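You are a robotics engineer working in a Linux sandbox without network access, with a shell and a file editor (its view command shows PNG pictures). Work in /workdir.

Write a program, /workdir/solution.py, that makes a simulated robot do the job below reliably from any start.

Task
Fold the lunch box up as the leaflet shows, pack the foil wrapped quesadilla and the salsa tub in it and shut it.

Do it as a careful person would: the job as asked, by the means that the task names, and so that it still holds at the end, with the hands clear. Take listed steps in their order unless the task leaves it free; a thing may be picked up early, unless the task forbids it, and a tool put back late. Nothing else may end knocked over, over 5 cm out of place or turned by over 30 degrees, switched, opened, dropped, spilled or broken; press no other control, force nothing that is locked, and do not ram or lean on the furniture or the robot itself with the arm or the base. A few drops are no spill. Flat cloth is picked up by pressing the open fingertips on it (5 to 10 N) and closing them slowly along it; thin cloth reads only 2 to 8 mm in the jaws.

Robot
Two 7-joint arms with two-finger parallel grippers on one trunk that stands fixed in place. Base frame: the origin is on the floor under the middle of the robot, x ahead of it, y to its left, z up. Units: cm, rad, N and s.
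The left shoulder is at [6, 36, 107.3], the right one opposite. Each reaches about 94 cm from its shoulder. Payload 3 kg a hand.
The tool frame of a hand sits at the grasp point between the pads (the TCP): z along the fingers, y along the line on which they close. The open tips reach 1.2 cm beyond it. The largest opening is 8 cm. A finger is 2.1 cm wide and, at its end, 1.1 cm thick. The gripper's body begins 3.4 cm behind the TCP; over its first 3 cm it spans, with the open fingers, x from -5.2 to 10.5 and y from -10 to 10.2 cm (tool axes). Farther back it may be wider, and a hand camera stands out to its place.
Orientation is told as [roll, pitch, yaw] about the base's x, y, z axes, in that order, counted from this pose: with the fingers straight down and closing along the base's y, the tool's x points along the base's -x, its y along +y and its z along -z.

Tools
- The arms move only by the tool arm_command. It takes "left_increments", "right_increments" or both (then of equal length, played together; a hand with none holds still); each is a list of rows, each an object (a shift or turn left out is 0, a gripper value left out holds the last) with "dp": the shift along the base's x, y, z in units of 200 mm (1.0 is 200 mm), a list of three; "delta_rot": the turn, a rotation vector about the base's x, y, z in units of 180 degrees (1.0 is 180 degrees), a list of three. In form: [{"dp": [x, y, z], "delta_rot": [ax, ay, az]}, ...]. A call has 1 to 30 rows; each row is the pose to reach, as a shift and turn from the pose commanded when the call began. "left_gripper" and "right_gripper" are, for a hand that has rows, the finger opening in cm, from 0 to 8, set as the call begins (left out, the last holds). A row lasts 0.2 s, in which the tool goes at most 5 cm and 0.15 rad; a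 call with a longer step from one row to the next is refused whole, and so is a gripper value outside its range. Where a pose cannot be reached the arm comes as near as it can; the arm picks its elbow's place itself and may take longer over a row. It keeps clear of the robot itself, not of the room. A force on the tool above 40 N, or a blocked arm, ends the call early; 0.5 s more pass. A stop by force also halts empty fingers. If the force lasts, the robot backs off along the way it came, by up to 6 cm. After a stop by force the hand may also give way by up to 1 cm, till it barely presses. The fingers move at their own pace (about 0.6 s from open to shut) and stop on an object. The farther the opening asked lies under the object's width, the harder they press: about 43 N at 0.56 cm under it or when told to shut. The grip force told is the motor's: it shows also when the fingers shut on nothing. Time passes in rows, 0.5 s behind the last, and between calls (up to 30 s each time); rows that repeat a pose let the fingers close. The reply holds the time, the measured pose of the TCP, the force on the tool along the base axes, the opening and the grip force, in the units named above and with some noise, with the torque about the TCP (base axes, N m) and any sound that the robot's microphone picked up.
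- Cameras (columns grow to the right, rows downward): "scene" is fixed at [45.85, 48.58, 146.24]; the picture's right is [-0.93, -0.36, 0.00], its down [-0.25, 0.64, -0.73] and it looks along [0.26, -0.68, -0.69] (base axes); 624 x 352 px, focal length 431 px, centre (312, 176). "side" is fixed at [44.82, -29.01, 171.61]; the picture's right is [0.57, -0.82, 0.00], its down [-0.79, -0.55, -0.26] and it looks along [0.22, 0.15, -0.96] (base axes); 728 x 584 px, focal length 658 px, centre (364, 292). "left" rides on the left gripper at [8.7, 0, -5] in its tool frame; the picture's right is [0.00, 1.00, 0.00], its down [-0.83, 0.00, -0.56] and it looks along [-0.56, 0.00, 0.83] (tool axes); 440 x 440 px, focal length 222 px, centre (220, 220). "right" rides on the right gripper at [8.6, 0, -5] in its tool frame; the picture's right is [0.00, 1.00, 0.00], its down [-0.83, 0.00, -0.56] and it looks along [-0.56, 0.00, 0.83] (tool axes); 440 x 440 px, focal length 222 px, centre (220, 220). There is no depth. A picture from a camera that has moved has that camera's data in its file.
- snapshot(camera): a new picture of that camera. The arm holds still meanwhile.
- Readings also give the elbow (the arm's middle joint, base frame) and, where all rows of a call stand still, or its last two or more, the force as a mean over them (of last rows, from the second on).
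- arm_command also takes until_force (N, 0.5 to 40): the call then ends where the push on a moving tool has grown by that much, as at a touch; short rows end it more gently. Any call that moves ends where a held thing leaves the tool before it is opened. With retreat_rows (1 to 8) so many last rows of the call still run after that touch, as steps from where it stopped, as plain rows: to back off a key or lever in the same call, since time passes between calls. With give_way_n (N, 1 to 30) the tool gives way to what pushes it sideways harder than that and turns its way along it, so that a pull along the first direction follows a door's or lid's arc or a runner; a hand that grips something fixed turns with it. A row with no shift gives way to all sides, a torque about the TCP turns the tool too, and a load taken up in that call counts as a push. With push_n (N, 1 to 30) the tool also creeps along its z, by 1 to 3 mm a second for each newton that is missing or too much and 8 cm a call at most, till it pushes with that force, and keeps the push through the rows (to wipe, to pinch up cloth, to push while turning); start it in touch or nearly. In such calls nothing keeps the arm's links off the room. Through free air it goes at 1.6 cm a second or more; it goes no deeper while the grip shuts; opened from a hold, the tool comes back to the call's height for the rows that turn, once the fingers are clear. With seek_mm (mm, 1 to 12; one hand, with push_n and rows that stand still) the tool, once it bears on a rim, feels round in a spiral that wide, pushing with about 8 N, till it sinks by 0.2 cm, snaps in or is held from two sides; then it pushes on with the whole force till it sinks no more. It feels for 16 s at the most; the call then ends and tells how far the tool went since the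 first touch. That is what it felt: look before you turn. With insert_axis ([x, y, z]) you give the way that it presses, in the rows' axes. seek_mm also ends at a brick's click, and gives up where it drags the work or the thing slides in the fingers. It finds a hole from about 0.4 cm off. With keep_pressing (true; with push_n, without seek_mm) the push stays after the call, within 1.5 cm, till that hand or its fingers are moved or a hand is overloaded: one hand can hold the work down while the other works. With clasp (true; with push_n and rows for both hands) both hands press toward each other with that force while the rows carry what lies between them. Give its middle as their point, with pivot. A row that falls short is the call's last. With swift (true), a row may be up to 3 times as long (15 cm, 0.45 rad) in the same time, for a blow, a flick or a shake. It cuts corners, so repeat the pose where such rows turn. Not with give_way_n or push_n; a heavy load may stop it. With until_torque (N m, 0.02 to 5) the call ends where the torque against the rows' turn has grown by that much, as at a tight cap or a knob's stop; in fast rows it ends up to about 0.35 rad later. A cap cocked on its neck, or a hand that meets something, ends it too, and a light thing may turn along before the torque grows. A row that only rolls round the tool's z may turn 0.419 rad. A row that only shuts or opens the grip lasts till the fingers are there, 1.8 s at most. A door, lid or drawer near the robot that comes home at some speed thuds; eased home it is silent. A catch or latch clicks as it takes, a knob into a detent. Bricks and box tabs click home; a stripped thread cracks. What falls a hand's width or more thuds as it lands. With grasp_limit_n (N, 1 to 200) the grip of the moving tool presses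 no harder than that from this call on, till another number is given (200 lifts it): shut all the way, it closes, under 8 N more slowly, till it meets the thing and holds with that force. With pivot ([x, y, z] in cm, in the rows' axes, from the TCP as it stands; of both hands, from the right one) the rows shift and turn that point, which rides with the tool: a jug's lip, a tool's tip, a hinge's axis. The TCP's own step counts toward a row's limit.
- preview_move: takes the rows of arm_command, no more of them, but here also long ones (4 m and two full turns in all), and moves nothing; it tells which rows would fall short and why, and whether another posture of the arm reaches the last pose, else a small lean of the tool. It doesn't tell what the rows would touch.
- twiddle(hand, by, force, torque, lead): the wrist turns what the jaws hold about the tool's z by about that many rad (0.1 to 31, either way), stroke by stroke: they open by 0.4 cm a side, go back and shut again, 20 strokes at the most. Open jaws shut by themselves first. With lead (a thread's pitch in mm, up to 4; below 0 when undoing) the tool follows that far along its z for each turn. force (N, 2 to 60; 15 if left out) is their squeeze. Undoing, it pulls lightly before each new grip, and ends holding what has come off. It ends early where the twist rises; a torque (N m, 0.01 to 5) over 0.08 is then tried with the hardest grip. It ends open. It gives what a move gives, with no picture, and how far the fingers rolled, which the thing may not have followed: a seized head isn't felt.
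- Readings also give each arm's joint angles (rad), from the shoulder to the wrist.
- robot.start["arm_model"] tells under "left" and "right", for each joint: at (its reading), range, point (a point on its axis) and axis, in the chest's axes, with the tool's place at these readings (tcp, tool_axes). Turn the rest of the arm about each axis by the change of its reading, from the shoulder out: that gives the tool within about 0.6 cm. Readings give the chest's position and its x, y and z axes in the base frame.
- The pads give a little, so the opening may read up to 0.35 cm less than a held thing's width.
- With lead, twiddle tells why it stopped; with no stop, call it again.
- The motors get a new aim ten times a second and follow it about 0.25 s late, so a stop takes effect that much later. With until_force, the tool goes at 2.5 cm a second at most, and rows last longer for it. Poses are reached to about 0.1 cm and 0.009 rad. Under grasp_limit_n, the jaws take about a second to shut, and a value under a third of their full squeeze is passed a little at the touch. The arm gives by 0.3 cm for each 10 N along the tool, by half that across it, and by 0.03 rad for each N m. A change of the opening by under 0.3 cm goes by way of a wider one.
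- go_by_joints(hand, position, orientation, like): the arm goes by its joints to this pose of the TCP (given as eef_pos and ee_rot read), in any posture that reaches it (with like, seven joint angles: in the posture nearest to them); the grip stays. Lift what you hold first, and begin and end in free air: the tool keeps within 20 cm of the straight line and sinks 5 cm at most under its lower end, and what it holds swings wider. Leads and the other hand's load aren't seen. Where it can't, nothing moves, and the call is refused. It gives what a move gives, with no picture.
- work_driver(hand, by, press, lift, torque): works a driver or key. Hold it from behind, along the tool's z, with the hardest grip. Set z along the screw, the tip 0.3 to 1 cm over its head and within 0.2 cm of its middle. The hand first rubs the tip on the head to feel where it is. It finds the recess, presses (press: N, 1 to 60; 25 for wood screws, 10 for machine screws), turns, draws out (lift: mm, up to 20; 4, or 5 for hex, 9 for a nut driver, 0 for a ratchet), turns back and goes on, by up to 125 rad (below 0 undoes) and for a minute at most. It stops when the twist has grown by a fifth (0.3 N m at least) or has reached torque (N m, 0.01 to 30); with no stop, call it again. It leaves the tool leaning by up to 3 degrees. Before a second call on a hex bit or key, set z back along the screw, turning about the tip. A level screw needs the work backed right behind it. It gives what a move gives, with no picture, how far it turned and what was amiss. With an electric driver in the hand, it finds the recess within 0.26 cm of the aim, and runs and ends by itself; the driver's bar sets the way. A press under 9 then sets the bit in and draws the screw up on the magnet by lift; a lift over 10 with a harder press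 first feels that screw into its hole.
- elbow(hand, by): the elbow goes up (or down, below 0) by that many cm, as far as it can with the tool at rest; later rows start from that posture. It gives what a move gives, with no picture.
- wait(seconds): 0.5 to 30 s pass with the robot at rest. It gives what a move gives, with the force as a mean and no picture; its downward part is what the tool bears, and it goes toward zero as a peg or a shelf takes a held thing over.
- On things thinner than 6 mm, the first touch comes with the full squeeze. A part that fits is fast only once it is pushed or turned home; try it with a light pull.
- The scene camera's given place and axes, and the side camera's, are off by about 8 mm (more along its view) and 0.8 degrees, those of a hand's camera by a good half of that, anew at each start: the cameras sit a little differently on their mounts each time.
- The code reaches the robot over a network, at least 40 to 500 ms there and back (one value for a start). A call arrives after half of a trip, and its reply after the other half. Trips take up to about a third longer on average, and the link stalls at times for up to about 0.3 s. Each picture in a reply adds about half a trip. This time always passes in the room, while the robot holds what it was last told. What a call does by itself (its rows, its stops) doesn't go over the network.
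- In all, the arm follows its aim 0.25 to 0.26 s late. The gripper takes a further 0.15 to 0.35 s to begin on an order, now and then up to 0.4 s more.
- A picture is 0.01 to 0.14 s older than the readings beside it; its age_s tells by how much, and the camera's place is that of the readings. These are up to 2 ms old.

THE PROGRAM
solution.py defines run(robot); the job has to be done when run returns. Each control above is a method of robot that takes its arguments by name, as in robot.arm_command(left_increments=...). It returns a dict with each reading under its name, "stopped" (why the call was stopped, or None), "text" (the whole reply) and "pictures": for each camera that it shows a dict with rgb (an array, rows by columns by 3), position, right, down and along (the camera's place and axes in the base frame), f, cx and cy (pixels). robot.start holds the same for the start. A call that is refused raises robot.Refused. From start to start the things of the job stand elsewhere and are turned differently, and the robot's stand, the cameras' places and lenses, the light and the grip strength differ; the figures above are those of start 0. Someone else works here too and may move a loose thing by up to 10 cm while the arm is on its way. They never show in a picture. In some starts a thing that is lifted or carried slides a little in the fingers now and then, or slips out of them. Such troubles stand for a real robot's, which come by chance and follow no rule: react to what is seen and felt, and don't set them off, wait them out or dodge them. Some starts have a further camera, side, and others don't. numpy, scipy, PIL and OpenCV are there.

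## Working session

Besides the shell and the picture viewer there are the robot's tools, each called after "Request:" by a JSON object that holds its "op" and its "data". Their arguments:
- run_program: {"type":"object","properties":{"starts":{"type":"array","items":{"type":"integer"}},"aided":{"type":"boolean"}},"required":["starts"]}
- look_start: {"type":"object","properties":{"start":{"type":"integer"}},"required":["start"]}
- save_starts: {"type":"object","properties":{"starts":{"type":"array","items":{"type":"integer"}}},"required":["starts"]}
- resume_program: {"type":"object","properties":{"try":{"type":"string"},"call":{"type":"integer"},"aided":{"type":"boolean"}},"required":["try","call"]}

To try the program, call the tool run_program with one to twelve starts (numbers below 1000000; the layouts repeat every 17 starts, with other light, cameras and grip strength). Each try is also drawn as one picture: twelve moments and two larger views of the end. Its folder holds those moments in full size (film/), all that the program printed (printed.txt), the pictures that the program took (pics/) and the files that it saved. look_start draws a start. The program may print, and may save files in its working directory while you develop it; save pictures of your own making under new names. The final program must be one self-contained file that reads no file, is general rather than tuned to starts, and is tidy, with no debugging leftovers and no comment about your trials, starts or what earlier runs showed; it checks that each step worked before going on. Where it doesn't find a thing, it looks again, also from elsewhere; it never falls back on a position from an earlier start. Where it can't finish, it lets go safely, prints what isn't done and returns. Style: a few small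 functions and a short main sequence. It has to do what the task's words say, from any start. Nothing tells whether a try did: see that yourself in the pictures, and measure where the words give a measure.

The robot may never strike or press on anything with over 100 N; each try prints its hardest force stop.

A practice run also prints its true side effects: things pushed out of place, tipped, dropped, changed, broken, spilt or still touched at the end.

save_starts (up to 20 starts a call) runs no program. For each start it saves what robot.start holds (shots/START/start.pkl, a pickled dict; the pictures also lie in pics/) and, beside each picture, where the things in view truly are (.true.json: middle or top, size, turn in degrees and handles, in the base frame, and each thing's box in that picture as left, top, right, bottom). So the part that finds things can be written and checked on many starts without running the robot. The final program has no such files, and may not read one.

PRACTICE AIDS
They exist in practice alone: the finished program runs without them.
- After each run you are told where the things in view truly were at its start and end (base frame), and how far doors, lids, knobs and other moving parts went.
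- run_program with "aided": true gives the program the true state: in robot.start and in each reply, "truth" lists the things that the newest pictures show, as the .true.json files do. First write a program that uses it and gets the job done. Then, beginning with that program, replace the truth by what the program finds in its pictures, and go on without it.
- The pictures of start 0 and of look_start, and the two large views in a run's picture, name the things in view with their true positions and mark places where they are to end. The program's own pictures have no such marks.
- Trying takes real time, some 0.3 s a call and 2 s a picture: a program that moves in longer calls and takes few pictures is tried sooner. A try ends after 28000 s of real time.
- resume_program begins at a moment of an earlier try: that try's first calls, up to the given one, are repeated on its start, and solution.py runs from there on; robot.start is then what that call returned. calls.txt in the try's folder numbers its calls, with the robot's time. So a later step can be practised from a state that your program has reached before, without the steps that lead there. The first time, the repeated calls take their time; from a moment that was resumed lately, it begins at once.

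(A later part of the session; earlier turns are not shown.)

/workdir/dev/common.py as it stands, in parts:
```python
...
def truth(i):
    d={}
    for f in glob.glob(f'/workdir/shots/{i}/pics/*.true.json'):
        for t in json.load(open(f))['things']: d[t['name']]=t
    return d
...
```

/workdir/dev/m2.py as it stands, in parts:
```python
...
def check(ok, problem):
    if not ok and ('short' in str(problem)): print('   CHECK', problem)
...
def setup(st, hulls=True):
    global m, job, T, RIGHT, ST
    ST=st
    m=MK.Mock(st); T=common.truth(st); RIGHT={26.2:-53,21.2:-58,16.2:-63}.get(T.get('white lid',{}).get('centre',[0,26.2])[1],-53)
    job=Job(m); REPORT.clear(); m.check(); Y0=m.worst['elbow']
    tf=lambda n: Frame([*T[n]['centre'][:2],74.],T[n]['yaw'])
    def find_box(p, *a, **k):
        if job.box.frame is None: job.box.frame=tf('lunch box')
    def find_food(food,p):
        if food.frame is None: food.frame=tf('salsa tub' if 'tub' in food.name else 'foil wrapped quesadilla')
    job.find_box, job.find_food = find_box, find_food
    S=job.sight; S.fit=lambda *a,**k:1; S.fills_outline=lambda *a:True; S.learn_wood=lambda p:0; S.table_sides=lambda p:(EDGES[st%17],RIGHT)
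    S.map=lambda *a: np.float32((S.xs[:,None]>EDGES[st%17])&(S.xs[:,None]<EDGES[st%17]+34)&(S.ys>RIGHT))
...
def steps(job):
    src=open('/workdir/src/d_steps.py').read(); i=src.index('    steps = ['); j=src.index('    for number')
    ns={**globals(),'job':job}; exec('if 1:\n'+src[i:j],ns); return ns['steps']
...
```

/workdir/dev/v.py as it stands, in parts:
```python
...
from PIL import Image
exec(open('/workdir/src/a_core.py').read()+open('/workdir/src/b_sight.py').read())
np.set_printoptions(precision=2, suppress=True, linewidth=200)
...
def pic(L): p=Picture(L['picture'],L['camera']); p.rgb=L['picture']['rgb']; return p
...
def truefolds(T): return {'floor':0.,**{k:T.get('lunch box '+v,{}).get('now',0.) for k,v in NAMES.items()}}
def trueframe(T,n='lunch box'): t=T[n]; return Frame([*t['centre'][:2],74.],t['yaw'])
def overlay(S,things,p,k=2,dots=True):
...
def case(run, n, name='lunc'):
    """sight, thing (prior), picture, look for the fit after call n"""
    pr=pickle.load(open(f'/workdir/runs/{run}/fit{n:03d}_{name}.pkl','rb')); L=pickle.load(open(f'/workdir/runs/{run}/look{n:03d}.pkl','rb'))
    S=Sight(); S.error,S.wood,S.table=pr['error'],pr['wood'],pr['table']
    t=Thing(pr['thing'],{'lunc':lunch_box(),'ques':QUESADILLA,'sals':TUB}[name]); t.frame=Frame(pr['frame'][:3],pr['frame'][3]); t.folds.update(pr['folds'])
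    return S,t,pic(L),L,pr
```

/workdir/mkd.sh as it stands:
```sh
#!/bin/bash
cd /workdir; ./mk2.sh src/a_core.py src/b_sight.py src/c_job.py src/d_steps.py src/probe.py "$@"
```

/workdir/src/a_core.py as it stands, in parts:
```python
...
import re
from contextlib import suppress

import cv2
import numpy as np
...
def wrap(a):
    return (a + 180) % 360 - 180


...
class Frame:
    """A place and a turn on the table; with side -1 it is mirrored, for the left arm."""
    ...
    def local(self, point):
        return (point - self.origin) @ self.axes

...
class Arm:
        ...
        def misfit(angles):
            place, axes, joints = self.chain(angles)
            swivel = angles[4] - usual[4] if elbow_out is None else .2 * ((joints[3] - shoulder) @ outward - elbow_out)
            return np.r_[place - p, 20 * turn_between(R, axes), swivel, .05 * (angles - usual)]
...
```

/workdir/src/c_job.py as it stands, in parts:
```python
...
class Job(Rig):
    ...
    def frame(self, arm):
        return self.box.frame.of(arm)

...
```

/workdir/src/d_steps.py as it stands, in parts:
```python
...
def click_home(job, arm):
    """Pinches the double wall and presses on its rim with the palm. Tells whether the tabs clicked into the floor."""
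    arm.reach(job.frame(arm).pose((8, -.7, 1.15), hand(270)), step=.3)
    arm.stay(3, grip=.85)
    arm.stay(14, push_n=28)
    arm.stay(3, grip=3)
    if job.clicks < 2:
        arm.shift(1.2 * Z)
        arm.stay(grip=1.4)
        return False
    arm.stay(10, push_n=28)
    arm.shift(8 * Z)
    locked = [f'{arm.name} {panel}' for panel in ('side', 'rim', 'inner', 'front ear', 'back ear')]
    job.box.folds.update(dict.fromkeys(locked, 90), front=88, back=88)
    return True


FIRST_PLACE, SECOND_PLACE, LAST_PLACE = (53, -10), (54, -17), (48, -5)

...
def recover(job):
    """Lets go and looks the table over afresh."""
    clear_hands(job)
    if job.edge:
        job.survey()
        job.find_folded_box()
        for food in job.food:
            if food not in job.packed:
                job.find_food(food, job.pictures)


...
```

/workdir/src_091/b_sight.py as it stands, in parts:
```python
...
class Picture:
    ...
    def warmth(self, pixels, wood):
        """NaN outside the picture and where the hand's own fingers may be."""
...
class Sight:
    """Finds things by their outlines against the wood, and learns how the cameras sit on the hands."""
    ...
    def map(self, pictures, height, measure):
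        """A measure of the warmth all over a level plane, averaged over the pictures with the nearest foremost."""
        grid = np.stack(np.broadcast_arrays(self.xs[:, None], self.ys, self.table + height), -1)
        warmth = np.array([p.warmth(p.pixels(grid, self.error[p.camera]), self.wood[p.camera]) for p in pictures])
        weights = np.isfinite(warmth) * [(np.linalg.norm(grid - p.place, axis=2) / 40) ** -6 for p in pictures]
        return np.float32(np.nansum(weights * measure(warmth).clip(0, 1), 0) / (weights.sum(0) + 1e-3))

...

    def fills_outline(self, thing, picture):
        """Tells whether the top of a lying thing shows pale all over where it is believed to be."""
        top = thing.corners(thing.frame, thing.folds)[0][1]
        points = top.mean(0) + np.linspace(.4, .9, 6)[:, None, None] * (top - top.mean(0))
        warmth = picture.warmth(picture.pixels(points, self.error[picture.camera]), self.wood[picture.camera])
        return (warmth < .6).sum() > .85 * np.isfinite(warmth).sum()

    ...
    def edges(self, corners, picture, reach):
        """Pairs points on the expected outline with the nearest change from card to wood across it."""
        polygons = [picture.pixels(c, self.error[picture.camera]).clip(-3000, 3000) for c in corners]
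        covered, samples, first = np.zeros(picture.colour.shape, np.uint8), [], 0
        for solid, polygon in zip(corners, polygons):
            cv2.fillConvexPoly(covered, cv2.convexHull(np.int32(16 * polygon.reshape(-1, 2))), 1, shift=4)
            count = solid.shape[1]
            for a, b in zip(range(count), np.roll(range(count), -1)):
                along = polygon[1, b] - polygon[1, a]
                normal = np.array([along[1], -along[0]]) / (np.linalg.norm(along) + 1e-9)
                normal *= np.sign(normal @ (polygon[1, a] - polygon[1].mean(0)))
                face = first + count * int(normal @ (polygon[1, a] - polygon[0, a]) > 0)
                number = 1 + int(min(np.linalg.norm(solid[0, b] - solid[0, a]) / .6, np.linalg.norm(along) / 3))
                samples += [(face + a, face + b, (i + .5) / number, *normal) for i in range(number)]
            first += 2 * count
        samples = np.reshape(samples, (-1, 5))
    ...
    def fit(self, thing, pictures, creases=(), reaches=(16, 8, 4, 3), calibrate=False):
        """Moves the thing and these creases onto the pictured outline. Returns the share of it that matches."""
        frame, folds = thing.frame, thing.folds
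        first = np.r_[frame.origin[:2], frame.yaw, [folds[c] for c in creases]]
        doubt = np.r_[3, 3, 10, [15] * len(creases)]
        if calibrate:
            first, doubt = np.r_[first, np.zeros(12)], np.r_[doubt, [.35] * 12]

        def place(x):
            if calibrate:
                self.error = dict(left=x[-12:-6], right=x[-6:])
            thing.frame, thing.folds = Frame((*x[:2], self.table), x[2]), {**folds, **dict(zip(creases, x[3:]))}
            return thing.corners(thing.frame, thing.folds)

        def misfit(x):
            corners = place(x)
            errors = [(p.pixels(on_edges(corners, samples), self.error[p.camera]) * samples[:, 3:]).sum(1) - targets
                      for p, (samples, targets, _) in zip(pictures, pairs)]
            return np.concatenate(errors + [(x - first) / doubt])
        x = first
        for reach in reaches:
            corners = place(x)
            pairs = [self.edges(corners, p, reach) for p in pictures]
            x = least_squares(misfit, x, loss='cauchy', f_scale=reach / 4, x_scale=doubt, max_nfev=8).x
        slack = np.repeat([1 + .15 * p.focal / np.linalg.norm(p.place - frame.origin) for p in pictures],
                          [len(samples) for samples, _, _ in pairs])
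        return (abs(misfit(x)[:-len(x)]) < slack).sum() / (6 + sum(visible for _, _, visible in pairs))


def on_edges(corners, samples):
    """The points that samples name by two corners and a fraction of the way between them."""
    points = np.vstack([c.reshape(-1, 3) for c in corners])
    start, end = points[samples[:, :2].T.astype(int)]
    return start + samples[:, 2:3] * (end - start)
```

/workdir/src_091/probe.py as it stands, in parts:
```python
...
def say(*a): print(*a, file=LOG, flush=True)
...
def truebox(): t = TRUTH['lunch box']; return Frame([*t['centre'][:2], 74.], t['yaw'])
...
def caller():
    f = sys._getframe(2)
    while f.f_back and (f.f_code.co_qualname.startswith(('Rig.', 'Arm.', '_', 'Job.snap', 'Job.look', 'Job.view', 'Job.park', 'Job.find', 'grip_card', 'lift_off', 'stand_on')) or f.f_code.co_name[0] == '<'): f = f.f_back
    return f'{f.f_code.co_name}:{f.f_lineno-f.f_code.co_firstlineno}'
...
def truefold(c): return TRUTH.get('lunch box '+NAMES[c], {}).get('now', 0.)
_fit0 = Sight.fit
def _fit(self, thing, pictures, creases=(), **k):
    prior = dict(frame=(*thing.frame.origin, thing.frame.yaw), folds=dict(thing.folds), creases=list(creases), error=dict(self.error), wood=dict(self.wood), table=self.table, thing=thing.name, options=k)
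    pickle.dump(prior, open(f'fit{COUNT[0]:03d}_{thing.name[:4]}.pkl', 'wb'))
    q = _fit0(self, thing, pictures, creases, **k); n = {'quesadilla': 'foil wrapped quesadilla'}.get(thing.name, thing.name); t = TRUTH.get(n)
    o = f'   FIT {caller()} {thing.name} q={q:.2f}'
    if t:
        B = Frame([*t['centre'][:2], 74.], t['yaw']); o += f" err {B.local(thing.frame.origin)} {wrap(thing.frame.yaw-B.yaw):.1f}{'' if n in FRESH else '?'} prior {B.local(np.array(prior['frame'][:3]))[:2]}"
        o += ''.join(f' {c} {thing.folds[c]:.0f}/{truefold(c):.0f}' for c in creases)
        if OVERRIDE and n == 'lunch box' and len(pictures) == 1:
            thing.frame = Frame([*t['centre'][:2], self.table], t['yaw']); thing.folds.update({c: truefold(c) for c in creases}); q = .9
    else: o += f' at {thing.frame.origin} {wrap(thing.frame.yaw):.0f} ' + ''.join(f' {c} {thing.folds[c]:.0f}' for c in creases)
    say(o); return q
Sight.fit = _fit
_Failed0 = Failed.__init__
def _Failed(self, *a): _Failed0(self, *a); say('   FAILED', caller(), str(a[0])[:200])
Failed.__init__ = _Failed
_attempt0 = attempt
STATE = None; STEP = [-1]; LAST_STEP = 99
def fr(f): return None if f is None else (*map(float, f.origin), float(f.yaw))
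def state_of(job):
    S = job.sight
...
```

```bash
cd /workdir; sed -n '/^\[58\]/,/^\[70\]/p' runs/091_start1/log.txt | sed -E 's/\?//g; s/l\[[^]]*\] F\[[^]]*\] g[0-9.]+//' | cut -c1-170 | head -22
python3 - <<'EOF'
def sub(path, old, new):
    s=open(path).read(); assert s.count(old)==1, old; open(path,'w').write(s.replace(old,new))
sub('src/b_sight.py','''    def fills_outline(''','''    def guess_folds(self, thing, pictures):
        """Sets one crease after another to the angle at which the thing covers most pale and least wood."""
        pixels = np.dstack(np.indices(pictures[0].colour.shape)[::-1])
        pales = [np.nan_to_num(1 - 2 * p.warmth(pixels, self.wood[p.camera]).clip(0, 1)) - .3 for p in pictures]

        def covered(folds):
            corners = thing.corners(thing.frame, folds)
            return sum(pale[self.silhouette(corners, p) > 0].sum() for p, pale in zip(pictures, pales))
        for crease in list(thing.panels)[1:]:
            options = [{**thing.folds, crease: a} for a in (thing.folds[crease], *range(0, 106, 15))]
            scores = np.array([covered(folds) for folds in options])
            if scores.max() > scores[0] + 25 * len(pictures):
                thing.folds = options[scores.argmax()]

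    def silhouette(self, corners, picture):
        covered = np.zeros(picture.colour.shape, np.uint8)
        for solid in corners:
            polygon = picture.pixels(solid.reshape(-1, 3), self.error[picture.camera]).clip(-3000, 3000)
            cv2.fillConvexPoly(covered, cv2.convexHull(np.int32(16 * polygon)), 1, shift=4)
        return covered

    def fills_outline(''')
sub('src/b_sight.py','''        polygons = [picture.pixels(c, self.error[picture.camera]).clip(-3000, 3000) for c in corners]
        covered, samples, first = np.zeros(picture.colour.shape, np.uint8), [], 0
        for solid, polygon in zip(corners, polygons):
            cv2.fillConvexPoly(covered, cv2.convexHull(np.int32(16 * polygon.reshape(-1, 2))), 1, shift=4)
            count = solid.shape[1]
''','''        covered, samples, first = self.silhouette(corners, picture), [], 0
        for solid in corners:
            polygon, count = picture.pixels(solid, self.error[picture.camera]).clip(-3000, 3000), solid.shape[1]
''')
EOF
cat > dev/rec.py <<'EOF'
exec(open('/workdir/dev/v.py').read())
import os
def cases(pat):
    for run in sorted(glob.glob(f'/workdir/runs/{pat}*')):
        run=run.split('/')[-1]; log=open(f'/workdir/runs/{run}/log.txt').read().split('\n'); last=0; seen=set()
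        for l in log:
            m=re.match(r'\[(\d+)\]',l)
            if m: last=int(m[1])
            if l.startswith('=='): step=l
            if 'FIT recover' in l and 'lunch' in l and step not in seen:
                seen.add(step); yield run,last,l
def load(run,n):
    S,t,p,L,pr=case(run,n); Ls=[pickle.load(open(f'/workdir/runs/{run}/look{k:03d}.pkl','rb')) for k in range(n-10,n+1) if os.path.exists(f'/workdir/runs/{run}/look{k:03d}.pkl')]
    return S,t,[pic(x) for x in Ls],L
def short(F): return ' '.join(f"{''.join(w[0] for w in k.split()) if ' ' in k else k}={v:.0f}" for k,v in F.items() if abs(v)>4)
EOF
cat > /tmp/b.py <<'EOF'
exec(open('/workdir/dev/rec.py').read())
for run,n,l in cases('091'):
    S,t,P,L=load(run,n); T=truefolds(L['truth']); B=trueframe(L['truth'])
    print(run,n,len(P)); print('   true ',short(T), B.origin, B.yaw); print('   prior',short(t.folds), t.frame.origin, t.frame.yaw)
    t0=time.time()
    for i in range(2):
        S.guess_folds(t,P); q=S.fit(t,P,[c for c in ('front','back','lid','left side','right side') if t.folds[c]>5])
        print('   guess',short(t.folds), t.frame.origin, round(t.frame.yaw), 'q',round(q,2), round(time.time()-t0,1))
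EOF
python3 /tmp/b.py
```

```text
[58] survey:10 |  @59.1,-9.9,-133
   FIT recover:12 lunch box q=0.98 err [-0.08 -0.01 -0.02] -0.2 prior [0.   0.14]
   FIT recover:15 salsa tub q=0.96 err [ 0.04  0.   -0.02] -120.2 prior [ 0.22 -0.01]
[59] pick:14 r[20.1 6.4 29.2] F[-0.3 -0.7 0.2] g7.39 |  @59.1,-9.9,-133
[60] pick:14 r[22.9 20.4 14.0] F[0.4 0.5 0.9] g7.39 |  @59.1,-9.9,-133
[61] pick:14 r[22.9 20.4 11.1] F[0.7 0.3 0.8] g7.39 |  @59.1,-9.9,-133
[62] pick:15 |  @59.1,-9.9,-133
   FIT pick:15 quesadilla q=0.36 err [ 0.16  0.89 -0.02] 124.4 prior [0.28 0.88]
   FAILED pick:15 the quesadilla is not in sight
[63] recover:5 |  @59.1,-9.9,-133
[64] recover:6  |  @59.1,-9.9,-133
[65] recover:7  |  @59.1,-9.9,-133
[66] recover:8  |  @59.1,-9.9,-133
[67] recover:5 |  @59.1,-9.9,-133
[68] recover:6 r[22.9 20.5 12.0] F[-0.5 -0.2 0.3] g7.39 |  @59.1,-9.9,-133
[69] recover:7 r[22.9 20.5 18.1] F[-0.7 -0.8 0.1] g7.39 |  @59.1,-9.9,-133
[70] recover:8 r[22.9 20.4 23.9] F[-0.3 0.7 -0.5] g7.39 |  @59.1,-9.9,-133
091_start1 58 8
   true   [59.1 -9.9 74. ] -133.0
   prior  [ 59.2  -10.    73.98] -133.2237216445271
   guess  [59.14 -9.83 73.98] -133 q 0.98 4.7
   guess  [59.14 -9.83 73.98] -133 q 0.98 9.2
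091_start1 377 8
   true  front=56 back=70 lfe=61 rs=49 rr=35 ri=72 rfe=84 rbe=82 [ 53.4 -10.5  74. ] -94.0
   prior front=95 back=89 lfe=74 rs=47 rfe=84 rbe=84 [ 77.2  -70.4   73.98] -93.74828284534217
   guess lfe=74 rfe=84 rbe=84 [ 74.88 -72.01  73.98] -90 q 0.28 3.4
   guess back=105 lid=105 rfe=84 rbe=84 [ 69.75 -72.    73.98] -90 q 0.22 7.5
091_start15 180 8
   true  front=55 back=21 [48.4 -8.7 74. ] -90.0
   prior front=56 back=21 [48.4  -8.8  73.99] -89.80053716913476
   guess front=58 back=21 [48.37 -8.68 73.99] -90 q 0.95 4.3
   guess front=58 back=21 [48.37 -8.68 73.99] -90 q 0.95 8.2
091_start2 443 8
   true  front=86 back=84 tuck=64 ls=89 lr=86 li=93 lfe=89 lbe=89 lw=103 rs=90 rr=79 ri=100 rfe=89 rbe=89 rw=103 [48.2 -5.2 74. ] -88.0
   prior front=88 back=85 tuck=110 ls=90 lr=90 li=90 lfe=90 lbe=90 lw=103 rs=90 rr=90 ri=90 rfe=90 rbe=90 rw=103 [48.4  -5.2  73.98] -91.32047432703115
   guess front=89 back=82 tuck=30 ls=89 lr=90 li=90 lfe=90 lbe=90 lw=103 rs=89 rr=90 ri=90 rfe=90 rbe=90 rw=103 [48.26 -5.24 73.98] -88 q 0.89 4.3
   guess front=89 back=82 tuck=60 ls=89 lr=90 li=90 lfe=90 lbe=90 lw=103 rs=89 rr=90 ri=90 rfe=90 rbe=90 rw=103 [48.25 -5.24 73.98] -88 q 0.94 8.9
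091_start4 134 8
   true  front=44 back=19 [49.  -7.9 74. ] -94.0
   prior  [49.2  -8.   73.98] -94.24756605734547
   guess front=46 back=17 tuck=15 [49.01 -7.97 73.98] -94 q 0.91 4.5
   guess front=46 back=17 tuck=15 [49.01 -7.97 73.98] -94 q 0.91 8.8
091_start7 364 8
   true  front=87 back=86 ls=89 lr=92 li=87 lfe=89 lbe=89 rs=90 rr=78 ri=100 rfe=89 rbe=89 [48. -5. 74.] -90.0
   prior front=88 back=87 ls=90 lr=90 li=90 lfe=90 lbe=90 rs=90 rr=90 ri=90 rfe=90 rbe=90 [ 99.6  -38.8   73.99] -88.59688314218135
   guess front=83 ls=90 lr=90 li=90 lfe=90 lbe=90 rs=90 rr=90 ri=90 rfe=90 rbe=90 [ 99.7  -38.84  73.99] -90 q 0.9 3.9
   guess front=80 ls=90 lr=90 li=90 lfe=90 lbe=90 rs=90 rr=90 ri=90 rfe=90 rbe=90 [ 99.7  -38.87  73.99] -90 q 0.9 8.0
091_start9 326 8
   true  front=57 back=68 lfe=74 rs=49 rr=38 ri=71 rfe=83 rbe=80 [46.8 -8.6 74. ] -87.0
   prior front=95 back=89 lfe=74 rs=47 rfe=84 rbe=84 [ 77.6  -70.4   73.98] -89.86401460727933
   guess back=105 lid=105 lr=15 rfe=84 rbe=84 [ 71.62 -70.46  73.98] -89 q 0.25 4.1
   guess back=105 lid=105 lr=15 rfe=84 rbe=84 [ 66.25 -70.54  73.98] -89 q 0.22 7.9
```

```bash
cd /workdir; sed -n '/^\[87\]/,/^\[93\]/p' runs/091_start1/log.txt | grep -E "FIT|FAIL"; cat > /tmp/c.py <<'EOF'
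exec(open('/workdir/dev/rec.py').read())
S,t,p,L,pr=case('091_start1',62,'ques'); print(L['truth']['foil wrapped quesadilla'])
S.fit(t,[p],reaches=(8,5,4)); ims=[overlay(S,[t],p,1)]
for n in (366,373,375,388,395,397):
    L=pickle.load(open(f'/workdir/runs/091_start3/look{n:03d}.pkl','rb')); ims.append(L['picture']['rgb'])
ims.append(np.zeros_like(ims[0]))
Image.fromarray(np.vstack([np.hstack(ims[:4]),np.hstack(ims[4:])])).resize((1500,750)).save('/tmp/o.png')
EOF
python3 /tmp/c.py
```

```text
   FIT recover:12 lunch box q=0.98 err [-0.1  -0.02 -0.02] -0.2 prior [-0.29 -0.13]
   FIT recover:15 quesadilla q=0.96 err [ 0.07  0.05 -0.02] -1.0 prior [-0.19  0.12]
   FIT recover:15 salsa tub q=0.96 err [ 0.04 -0.01 -0.02] -119.9 prior [ 0.22 -0.01]
   FIT pick:15 quesadilla q=0.81 err [ 0.18  0.01 -0.02] -0.3 prior [ 0.36 -0.01]
{'name': 'foil wrapped quesadilla', 'centre': [65.5, -37.4, 74.8], 'size': [8.8, 4.7, 1.7], 'yaw': 148.0, 'tilt': 0, 'foot_top_z': [74.0, 75.7]}
```

View /tmp/o.png

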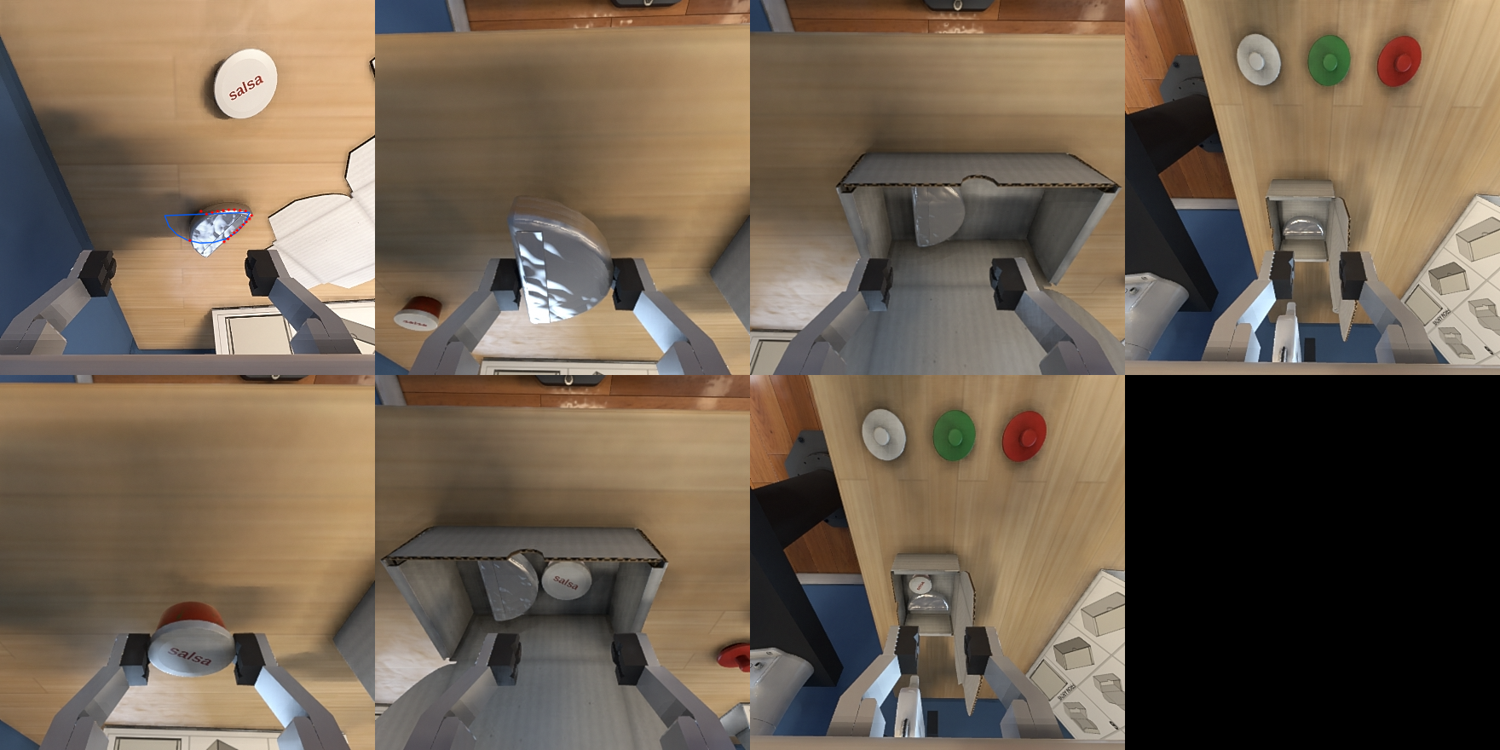

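```bash
cd /workdir; python3 - <<'EOF'
s=open('src/b_sight.py').read()
i=s.index('    def guess_folds'); j=s.index('    def silhouette')
s=s[:i]+'''    def rummage(self, thing, pictures):
        """Tries other places, turns and folds one by one, and keeps those that cover most pale and least wood."""
        pixels = np.dstack(np.indices(pictures[0].colour.shape)[::-1])
        pales = [np.nan_to_num(.7 - 2 * p.warmth(pixels, self.wood[p.camera]).clip(0, 1)) for p in pictures]

        def keep_best(options):
            options, scores = [(thing.frame, thing.folds), *options], []
            for option in options:
                corners = thing.corners(*option)
                scores.append(sum(pale[self.silhouette(corners, p) > 0].sum() for p, pale in zip(pictures, pales)))
            scores[0] += 25 * len(pictures)
            thing.frame, thing.folds = options[np.argmax(scores)]
        for shift, turn in ((Y, 0), (X, 0), (0, 5)):
            keep_best([(Frame(thing.frame.origin + k * shift, thing.frame.yaw + k * turn), thing.folds) for k in range(-5, 6)])
        for crease in list(thing.panels)[1:]:
            keep_best([(thing.frame, {**thing.folds, crease: a}) for a in range(0, 106, 15)])

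'''+s[j:]
open('src/b_sight.py','w').write(s)
EOF
cat > /tmp/b.py <<'EOF'
exec(open('/workdir/dev/rec.py').read())
rng=np.random.default_rng(int(sys.argv[1]))
for run,n,l in cases('091'):
    S,t,P,L=load(run,n); T=truefolds(L['truth']); B=trueframe(L['truth']); F0=dict(t.folds)
    print(run,n,len(P),'true ',short(T))
    for d in map(float,sys.argv[2:]):
        a=rng.uniform(0,6.3); t.frame=Frame(B.origin+[d*np.cos(a),d*np.sin(a),0],B.yaw+rng.normal()*(2+d)); t.folds=dict(F0); t0=time.time()
        for i in range(4):
            S.rummage(t,P); q=S.fit(t,P,[c for c in ('front','back','lid','left side','right side') if t.folds[c]>5])
            if q>.8: break
        print('   ',d,i,short({k:v for k,v in t.folds.items() if abs(v-T[k])>8}), B.local(t.frame.origin)[:2], round(wrap(t.frame.yaw-B.yaw)), 'q',round(q,2), round(time.time()-t0,1))
EOF
(OMP_NUM_THREADS=1 python3 /tmp/b.py 0 .7 10 > /tmp/b0.txt &  OMP_NUM_THREADS=1 python3 /tmp/b.py 1 5 10 > /tmp/b1.txt; wait); cat /tmp/b0.txt; grep -v true /tmp/b1.txt
```

```text
091_start1 58 8 true  
    0.7 0  [-0.08 -0.01] 0 q 0.98 6.1
    10.0 3 tuck=105 ls=109 lr=60 lbe=105 [-4.61  2.16] -17 q 0.19 23.6
091_start1 377 8 true  front=56 back=70 lfe=61 rs=49 rr=35 ri=72 rfe=84 rbe=82
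    0.7 3 lid=103 tuck=15 li=15 lfe=74 lbe=90 rr=90 [-0.05 -0.01] 0 q 0.6 25.8
    10.0 3 lfe=74 lbe=75 lw=105 rr=105 [0.   0.01] 0 q 0.74 23.5
091_start15 180 8 true  front=55 back=21
    0.7 0 lbe=45 [-0.02 -0.02] 0 q 0.9 5.6
    10.0 3 front=32 tuck=60 ls=12 lfe=45 rs=120 rr=105 ri=105 rbe=105 rw=105 [4.44 1.7 ] 17 q 0.19 25.8
091_start2 443 8 true  front=86 back=84 tuck=64 ls=89 lr=86 li=93 lfe=89 lbe=89 lw=103 rs=90 rr=79 ri=100 rfe=89 rbe=89 rw=103
    0.7 0 tuck=45 rr=90 ri=90 [0.05 0.05] 0 q 0.93 6.5
    10.0 1 tuck=30 lr=15 lw=75 rr=90 ri=90 [0.05 0.06] 0 q 0.88 13.1
091_start4 134 8 true  front=44 back=19
    0.7 0 lr=30 lbe=30 [0.06 0.03] 0 q 0.82 6.0
    10.0 3 ls=99 lfe=15 lbe=105 lw=105 rfe=30 [-5.22  0.62] -16 q 0.13 25.8
091_start7 364 8 true  front=87 back=86 ls=89 lr=92 li=87 lfe=89 lbe=89 rs=90 rr=78 ri=100 rfe=89 rbe=89
    0.7 0 rr=90 [-0.03 -0.04] 0 q 0.96 6.6
    10.0 1 lr=105 rr=90 ri=90 rw=15 [ 0.01 -0.04] 0 q 0.82 13.3
091_start9 326 8 true  front=57 back=68 lfe=74 rs=49 rr=38 ri=71 rfe=83 rbe=80
    0.7 3 back=105 lid=71 tuck=30 ls=45 lr=105 lfe=105 lw=105 rs=-11 ri=105 [-3.72  7.34] 54 q 0.17 27.7
    10.0 3 back=117 lid=32 lr=105 lbe=45 lw=45 rs=-250 rw=75 [ 2.2 10. ] 0 q 0.2 27.9
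    5.0 1  [-0.08 -0.01] 0 q 0.98 10.7
    10.0 3 tuck=90 ls=109 lr=90 lbe=105 [-4.6   2.17] -17 q 0.2 23.1
    5.0 3 lid=136 tuck=30 lfe=74 lbe=105 rs=73 [-0.03 -0.03] 0 q 0.48 26.7
    10.0 3 tuck=105 lfe=75 lbe=90 lw=90 rs=-307 rr=105 rfe=105 rw=105 [ 0.1 -0. ] 0 q 0.47 24.3
    5.0 0 li=30 lw=30 [-0.02 -0.03] 0 q 0.83 5.7
    10.0 3 front=66 lfe=15 rs=94 rfe=30 rbe=105 rw=105 [5.64 0.54] 17 q 0.14 25.5
    5.0 0 tuck=45 rr=90 ri=90 [0.05 0.05] 0 q 0.93 6.4
    10.0 3 ls=181 rr=90 ri=15 [0.01 0.1 ] 0 q 0.87 23.3
    5.0 1 tuck=15 rw=15 [0.07 0.03] 0 q 0.87 12.9
    10.0 3 ls=99 lfe=15 lbe=105 lw=105 rfe=15 [-5.26  0.67] -16 q 0.12 27.6
    5.0 0 lw=15 rr=90 ri=90 [-0.04 -0.03] 0 q 0.89 6.6
    10.0 1 ls=153 lr=105 lbe=75 rr=90 ri=90 rbe=105 [-0.06 -0.04] 0 q 0.9 13.4
    5.0 3 lid=105 tuck=105 ls=55 lr=105 li=105 lbe=45 lw=105 rs=116 rr=90 ri=105 rfe=60 rw=105 [0.86 7.15] 9 q 0.17 26.2
    10.0 3 back=101 lid=32 lbe=90 lw=75 rfe=30 [ -4.12 -30.29] -4 q 0.29 22.3
```

```bash
cd /workdir; cp src_091/b_sight.py src/b_sight.py; python3 - <<'EOF'
def sub(path, old, new):
    s=open(path).read(); assert s.count(old)==1, old; open(path,'w').write(s.replace(old,new))
sub('src/b_sight.py','''        return (abs(misfit(x)[:-len(x)]) < slack).sum() / (6 + sum(visible for _, _, visible in pairs))
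''','''        return (abs(misfit(x)[:-len(x)]) < slack).sum() / (6 + sum(visible for _, _, visible in pairs))

    def best_fit(self, thing, pictures, creases, guesses):
        """Fits the thing from each guess at its frame and folds, till one matches well. Keeps the best."""
        results = []
        for thing.frame, thing.folds in guesses:
            results.append((self.fit(thing, pictures, creases), thing.frame, thing.folds))
            if results[-1][0] > .87:
                break
        match, thing.frame, thing.folds = max(results, key=lambda result: result[0])
        return match

    def find_again(self, thing, pictures, creases):
        """Tries other angles for these creases and, if that doesn't do, other places up to 10 cm away."""
        frame, folds = thing.frame, thing.folds
        shifts = sorted(product(range(-8, 9, 4), range(-8, 9, 4), [0]), key=np.linalg.norm)
        places = [Frame(frame.origin + shift, frame.yaw + turn) for turn in (0, -20, 20) for shift in shifts]
        for tried in (places[:1], places):
            self.best_fit(thing, pictures[-2:], (), [(place, folds) for place in tried])
            for crease in creases:
                guesses = [(thing.frame, {**thing.folds, crease: a}) for a in (thing.folds[crease], 10, 35, 60, 85)]
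                match = self.best_fit(thing, pictures, [crease], guesses)
            if match > .6:
                return self.fit(thing, pictures, creases)
        thing.frame, thing.folds = frame, folds
        return 0
''')
sub('src/a_core.py','from contextlib import suppress\n','from contextlib import suppress\nfrom itertools import product\n')
EOF
cat > /tmp/b.py <<'EOF'
exec(open('/workdir/dev/rec.py').read())
rng=np.random.default_rng(int(sys.argv[1]))
for run,n,l in cases('091'):
    if run[-1]=='9': continue
    S,t,P,L=load(run,n); T=truefolds(L['truth']); B=trueframe(L['truth']); F0=dict(t.folds)
    print(run,n,len(P),'true ',short(T))
    for d in map(float,sys.argv[2:]):
        a=rng.uniform(0,6.3); t.frame=Frame(B.origin+[d*np.cos(a),d*np.sin(a),0],B.yaw+rng.normal()*(2+d)); t.folds=dict(F0) if d<4 else dict(T); t0=time.time()
        q=S.find_again(t,P,('front','back','lid','left side','right side'))
        print('   ',d,short({k:v for k,v in t.folds.items() if abs(v-T[k])>6}), B.local(t.frame.origin)[:2], round(wrap(t.frame.yaw-B.yaw)), 'q',round(q,2), round(time.time()-t0,1))
EOF
(OMP_NUM_THREADS=1 python3 /tmp/b.py 0 .7 10 > /tmp/b0.txt &  OMP_NUM_THREADS=1 python3 /tmp/b.py 1 2.5 7 > /tmp/b1.txt; wait); cat /tmp/b0.txt; grep -v true /tmp/b1.txt
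```

```text
091_start1 58 8 true  
    0.7  [-0.08 -0.02] 0 q 0.98 6.9
    10.0  [-0.08 -0.02] 0 q 0.98 39.1
091_start1 377 8 true  front=56 back=70 lfe=61 rs=49 rr=35 ri=72 rfe=84 rbe=82
    0.7 lfe=74 rs=65 [ 0.05 -0.02] 0 q 0.79 31.0
    10.0  [ 0.07 -0.01] 0 q 0.94 68.2
091_start15 180 8 true  front=55 back=21
    0.7  [-0.02 -0.02] 0 q 0.95 5.0
    10.0  [-0.01 -0.02] 0 q 0.95 38.3
091_start2 443 8 true  front=86 back=84 tuck=64 ls=89 lr=86 li=93 lfe=89 lbe=89 lw=103 rs=90 rr=79 ri=100 rfe=89 rbe=89 rw=103
    0.7 tuck=110 rr=90 ri=90 [0.05 0.08] 0 q 0.92 12.2
    10.0 front=-272 ls=182 [0.01 0.08] 0 q 0.87 28.7
091_start4 134 8 true  front=44 back=19
    0.7  [0.07 0.02] 0 q 0.93 9.3
    10.0  [0.07 0.02] 0 q 0.93 32.8
091_start7 364 8 true  front=87 back=86 ls=89 lr=92 li=87 lfe=89 lbe=89 rs=90 rr=78 ri=100 rfe=89 rbe=89
    0.7 rr=90 ri=90 [-0.03 -0.04] 0 q 0.96 3.8
    10.0  [-0.03 -0.04] 0 q 0.96 51.5
    2.5  [-0.08 -0.02] 0 q 0.98 6.6
    7.0 ls=-360 rs=91 [-0.08 -0.03] 0 q 0.76 33.7
    2.5 lfe=74 rs=65 [ 0.05 -0.02] 0 q 0.79 31.0
    7.0  [ 0.07 -0.01] 0 q 0.94 7.1
    2.5  [-0.02 -0.02] 0 q 0.95 6.3
    7.0  [-0.01 -0.02] 0 q 0.95 37.8
    2.5 tuck=110 rr=90 ri=90 [0.05 0.08] 0 q 0.92 10.2
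    7.0  [0.05 0.08] 0 q 0.94 6.1
    2.5  [0.07 0.02] 0 q 0.93 9.1
    7.0  [0.07 0.02] 0 q 0.93 6.0
    2.5 rr=90 ri=90 [-0.03 -0.04] 0 q 0.96 6.1
    7.0  [-0.03 -0.04] 0 q 0.96 34.1
```

```bash
cd /workdir; python3 - <<'EOF'
def sub(path, old, new):
    s=open(path).read(); assert s.count(old)==1, old; open(path,'w').write(s.replace(old,new))
sub('src/b_sight.py',"x_scale=doubt, max_nfev=8).x\n","x_scale=doubt, max_nfev=8).x\n            x = x.clip(first - 4 * doubt, first + 4 * doubt)\n")
sub('src/b_sight.py','''till one matches well. Keeps the best."""
        results = []
        for thing.frame, thing.folds in guesses:
            results.append((self.fit(thing, pictures, creases), thing.frame, thing.folds))
''','''till one matches well. The first wins a near tie."""
        results = []
        for thing.frame, thing.folds in guesses:
            results.append((self.fit(thing, pictures, creases) + .03 * (not results), thing.frame, thing.folds))
''')
sub('src/b_sight.py','''    def find_again(self, thing, pictures, creases):
        """Tries other angles for these creases and, if that doesn't do, other places up to 10 cm away."""''','''    def find_again(self, thing, pictures, creases):
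        """Tries other angles for these creases, then other places up to 10 cm away. Tells whether it found the thing."""''')
sub('src/b_sight.py','''                return self.fit(thing, pictures, creases)
        thing.frame, thing.folds = frame, folds
        return 0
''','''                return True
        thing.frame, thing.folds = frame, folds
        return False
''')
sub('src/d_steps.py',"        job.find_folded_box()\n","""        creases = 'front', 'back', 'lid', 'left side', 'right side'
        check(job.sight.find_again(job.box, job.pictures, creases), 'the box is not in sight')
""")
s=open('src/probe.py').read()
s=s.replace("def _fit(self, thing, pictures, creases=(), **k):\n","def _fit(self, thing, pictures, creases=(), **k):\n    if sys._getframe(1).f_code.co_name == 'best_fit': return _fit0(self, thing, pictures, creases, **k)\n")
s=s.replace("Sight.fit = _fit\n","""Sight.fit = _fit
_again0 = Sight.find_again
def _again(self, thing, pictures, creases):
    pickle.dump(dict(frame=(*thing.frame.origin, thing.frame.yaw), folds=dict(thing.folds), creases=list(creases), error=dict(self.error), wood=dict(self.wood), table=self.table, thing=thing.name, options={}), open(f'fit{COUNT[0]:03d}_lunc.pkl', 'wb'))
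    ok = _again0(self, thing, pictures, creases); B = truebox()
    say('   FIT recover lunch box', ok, B.local(thing.frame.origin), round(wrap(thing.frame.yaw-B.yaw)), *[f'{c} {thing.folds[c]:.0f}/{truefold(c):.0f}' for c in creases]); return ok
Sight.find_again = _again
""")
s=s.replace("'grip_card', 'lift_off', 'stand_on'","'grip_card', 'lift_off', 'stand_on', 'carry_food'")
open('src/probe.py','w').write(s)
EOF
./mkd.sh; (python3 dev/m2.py 7,8 12 13 2>&1 | grep -E "^[0-9]|ymin|arms|lim|err|Error|right end" | cut -c1-200 > /tmp/m1.txt & python3 dev/m2.py 11,16 12 13 2>&1 | grep -E "^[0-9]|ymin|arms|lim|err|Error|right end" | cut -c1-200 > /tmp/m2.txt; wait); cat /tmp/m1.txt /tmp/m2.txt; python3 -c "
import sys; sys.path.insert(0,'dev'); import common
for s in range(17):
    T=common.truth(s); print(s,[ (T[n]['centre'][:2],T[n]['yaw']) for n in ('lunch box','foil wrapped quesadilla','salsa tub')], T.get('white lid',{}).get('centre'))"
```

```text
7 12 pack 20 calls 25 s
7 13 pack 20 calls 25 s
    7 carry_food:2<pack:4 ymin=-56.0; j6=0.1;
right end -53 total 343 501
8 12 pack 20 calls 25 s
8 13 pack 20 calls 26 s
    8 carry_food:2<pack:4 ymin=-62.3;
right end -53 total 353 520
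11 12 pack 20 calls 25 s
11 13 pack 20 calls 26 s
    11 carry_food:2<pack:4 ymin=-59.4;
right end -53 total 353 517
16 12 pack 20 calls 25 s
16 13 pack 20 calls 25 s
    16 carry_food:2<pack:4 ymin=-55.0;
right end -53 total 352 520
0 [([60.2, -11.8], -30.0), ([49.3, -31.8], 155.0), ([67.8, -35.3], -77.0)] [48.0, 26.2, 75.2]
1 [([59.1, -9.8], -133.0), ([65.5, -37.3], 148.0), ([50.9, -36.2], 120.0)] None
2 [([47.2, -6.7], -146.0), ([38.5, -27.4], -10.0), ([52.3, -42.9], 6.0)] None
3 [([56.2, -9.9], -32.0), ([47.5, -27.1], -76.0), ([55.1, -38.1], 59.0)] None
4 [([53.4, -12.3], -100.0), ([69.6, -37.6], 62.0), ([60.9, -30.7], -96.0)] None
5 [([50.2, -5.8], -100.0), ([52.9, -38.5], -56.0), ([71.7, -26.1], -157.0)] [48.0, 21.2, 75.2]
6 [([42.9, -1.3], -84.0), ([42.5, -31.4], 116.0), ([51.9, -25.3], -7.0)] None
7 [([38.1, -20.1], -79.0), ([51.6, -40.3], -141.0), ([36.2, -51.5], -162.0)] None
8 [([50.5, -14.7], -134.0), ([42.0, -39.7], 109.0), ([47.0, -58.0], -121.0)] None
9 [([46.2, -4.6], 165.0), ([49.2, -40.2], -174.0), ([39.8, -37.4], 174.0)] None
10 [([53.8, -22.2], -13.0), ([48.8, -44.0], -19.0), ([38.9, -34.1], 96.0)] None
11 [([54.4, -9.3], -123.0), ([51.4, -39.3], -102.0), ([49.0, -55.0], -123.0)] None
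12 [([48.9, -0.8], -123.0), ([49.1, -41.9], 27.0), ([51.5, -23.0], -61.0)] None
13 [([65.9, -20.0], 32.0), ([51.9, -44.6], -39.0), ([60.6, -43.4], -2.0)] None
14 [([46.8, -7.0], -74.0), ([40.9, -37.6], -6.0), ([51.3, -33.1], -116.0)] None
15 [([61.4, -16.3], 15.0), ([46.3, -39.7], 166.0), ([57.3, -42.5], 18.0)] [48.0, 16.2, 75.2]
16 [([43.2, -2.8], -134.0), ([43.6, -36.3], 92.0), ([51.1, -50.4], -33.0)] None
```

```bash
cd /workdir; sed -i "s/    job=Job(m); REPORT.clear()/    RIGHT={7:-58,8:-63,11:-63,16:-58}.get(st%17,RIGHT); job=Job(m); REPORT.clear()/" dev/m2.py; F='^[0-9]|ymin|arms=|lim|err|Error|right end|CHECK'; (python3 dev/m2.py 7,8,11,16 13 13 2>&1 | grep -E "$F" | cut -c1-200 > /tmp/m1.txt & (python3 dev/m2.py 0 3 3; python3 dev/m2.py 0 8 8;  python3 dev/m2.py 0 11 15) 2>&1 | grep -E "$F|LR" | cut -c1-200 > /tmp/m2.txt; wait); cat /tmp/m1.txt /tmp/m2.txt
```

```text
7 13 pack 20 calls 25 s
right end -58 total 343 502
8 13 pack 20 calls 26 s
right end -63 total 353 520
11 13 pack 20 calls 26 s
right end -63 total 353 517
16 13 pack 20 calls 25 s
right end -58 total 352 520
0 3 raise_front 59 calls 96 s
right end -53 total 113 158
0 8 lock_right_side 32 calls 46 s
right end -53 total 250 363
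0 11 place_box 17 calls 21 s
0 12 pack 20 calls 25 s
0 13 pack 20 calls 25 s
0 14 fold_wings 23 calls 36 s
0 15 shut_lid 29 calls 44 s
right end -53 total 421 613
```

```bash
cd /workdir; ./mkd.sh; cat > ov.sh <<'EOF'
#!/bin/bash
# ov.sh RUNNO: overview of all starts of a run
for d in /workdir/runs/$1_start*; do echo "#### $(basename $d): $(tail -1 $d/printed.txt | cut -c1-110)"
awk '/^==/{s=$2" "$3} /^\[/{n=$1; last=$0} /FAILED|STOP|REFUSED|FIT recover lunch/{ if ($0 !~ /force on the tool changed/ && $0 !~ /FAILED.*stopped in row/) print "   ", s, n, substr($0,4,120)} END{sub(/.*\| /,"",last); gsub(/\?/,"",last); print "    END", n, last}' $d/log.txt | cut -c1-190 | head -${2:-9}; done
EOF
chmod +x ov.sh
```

```text
(no output)
```

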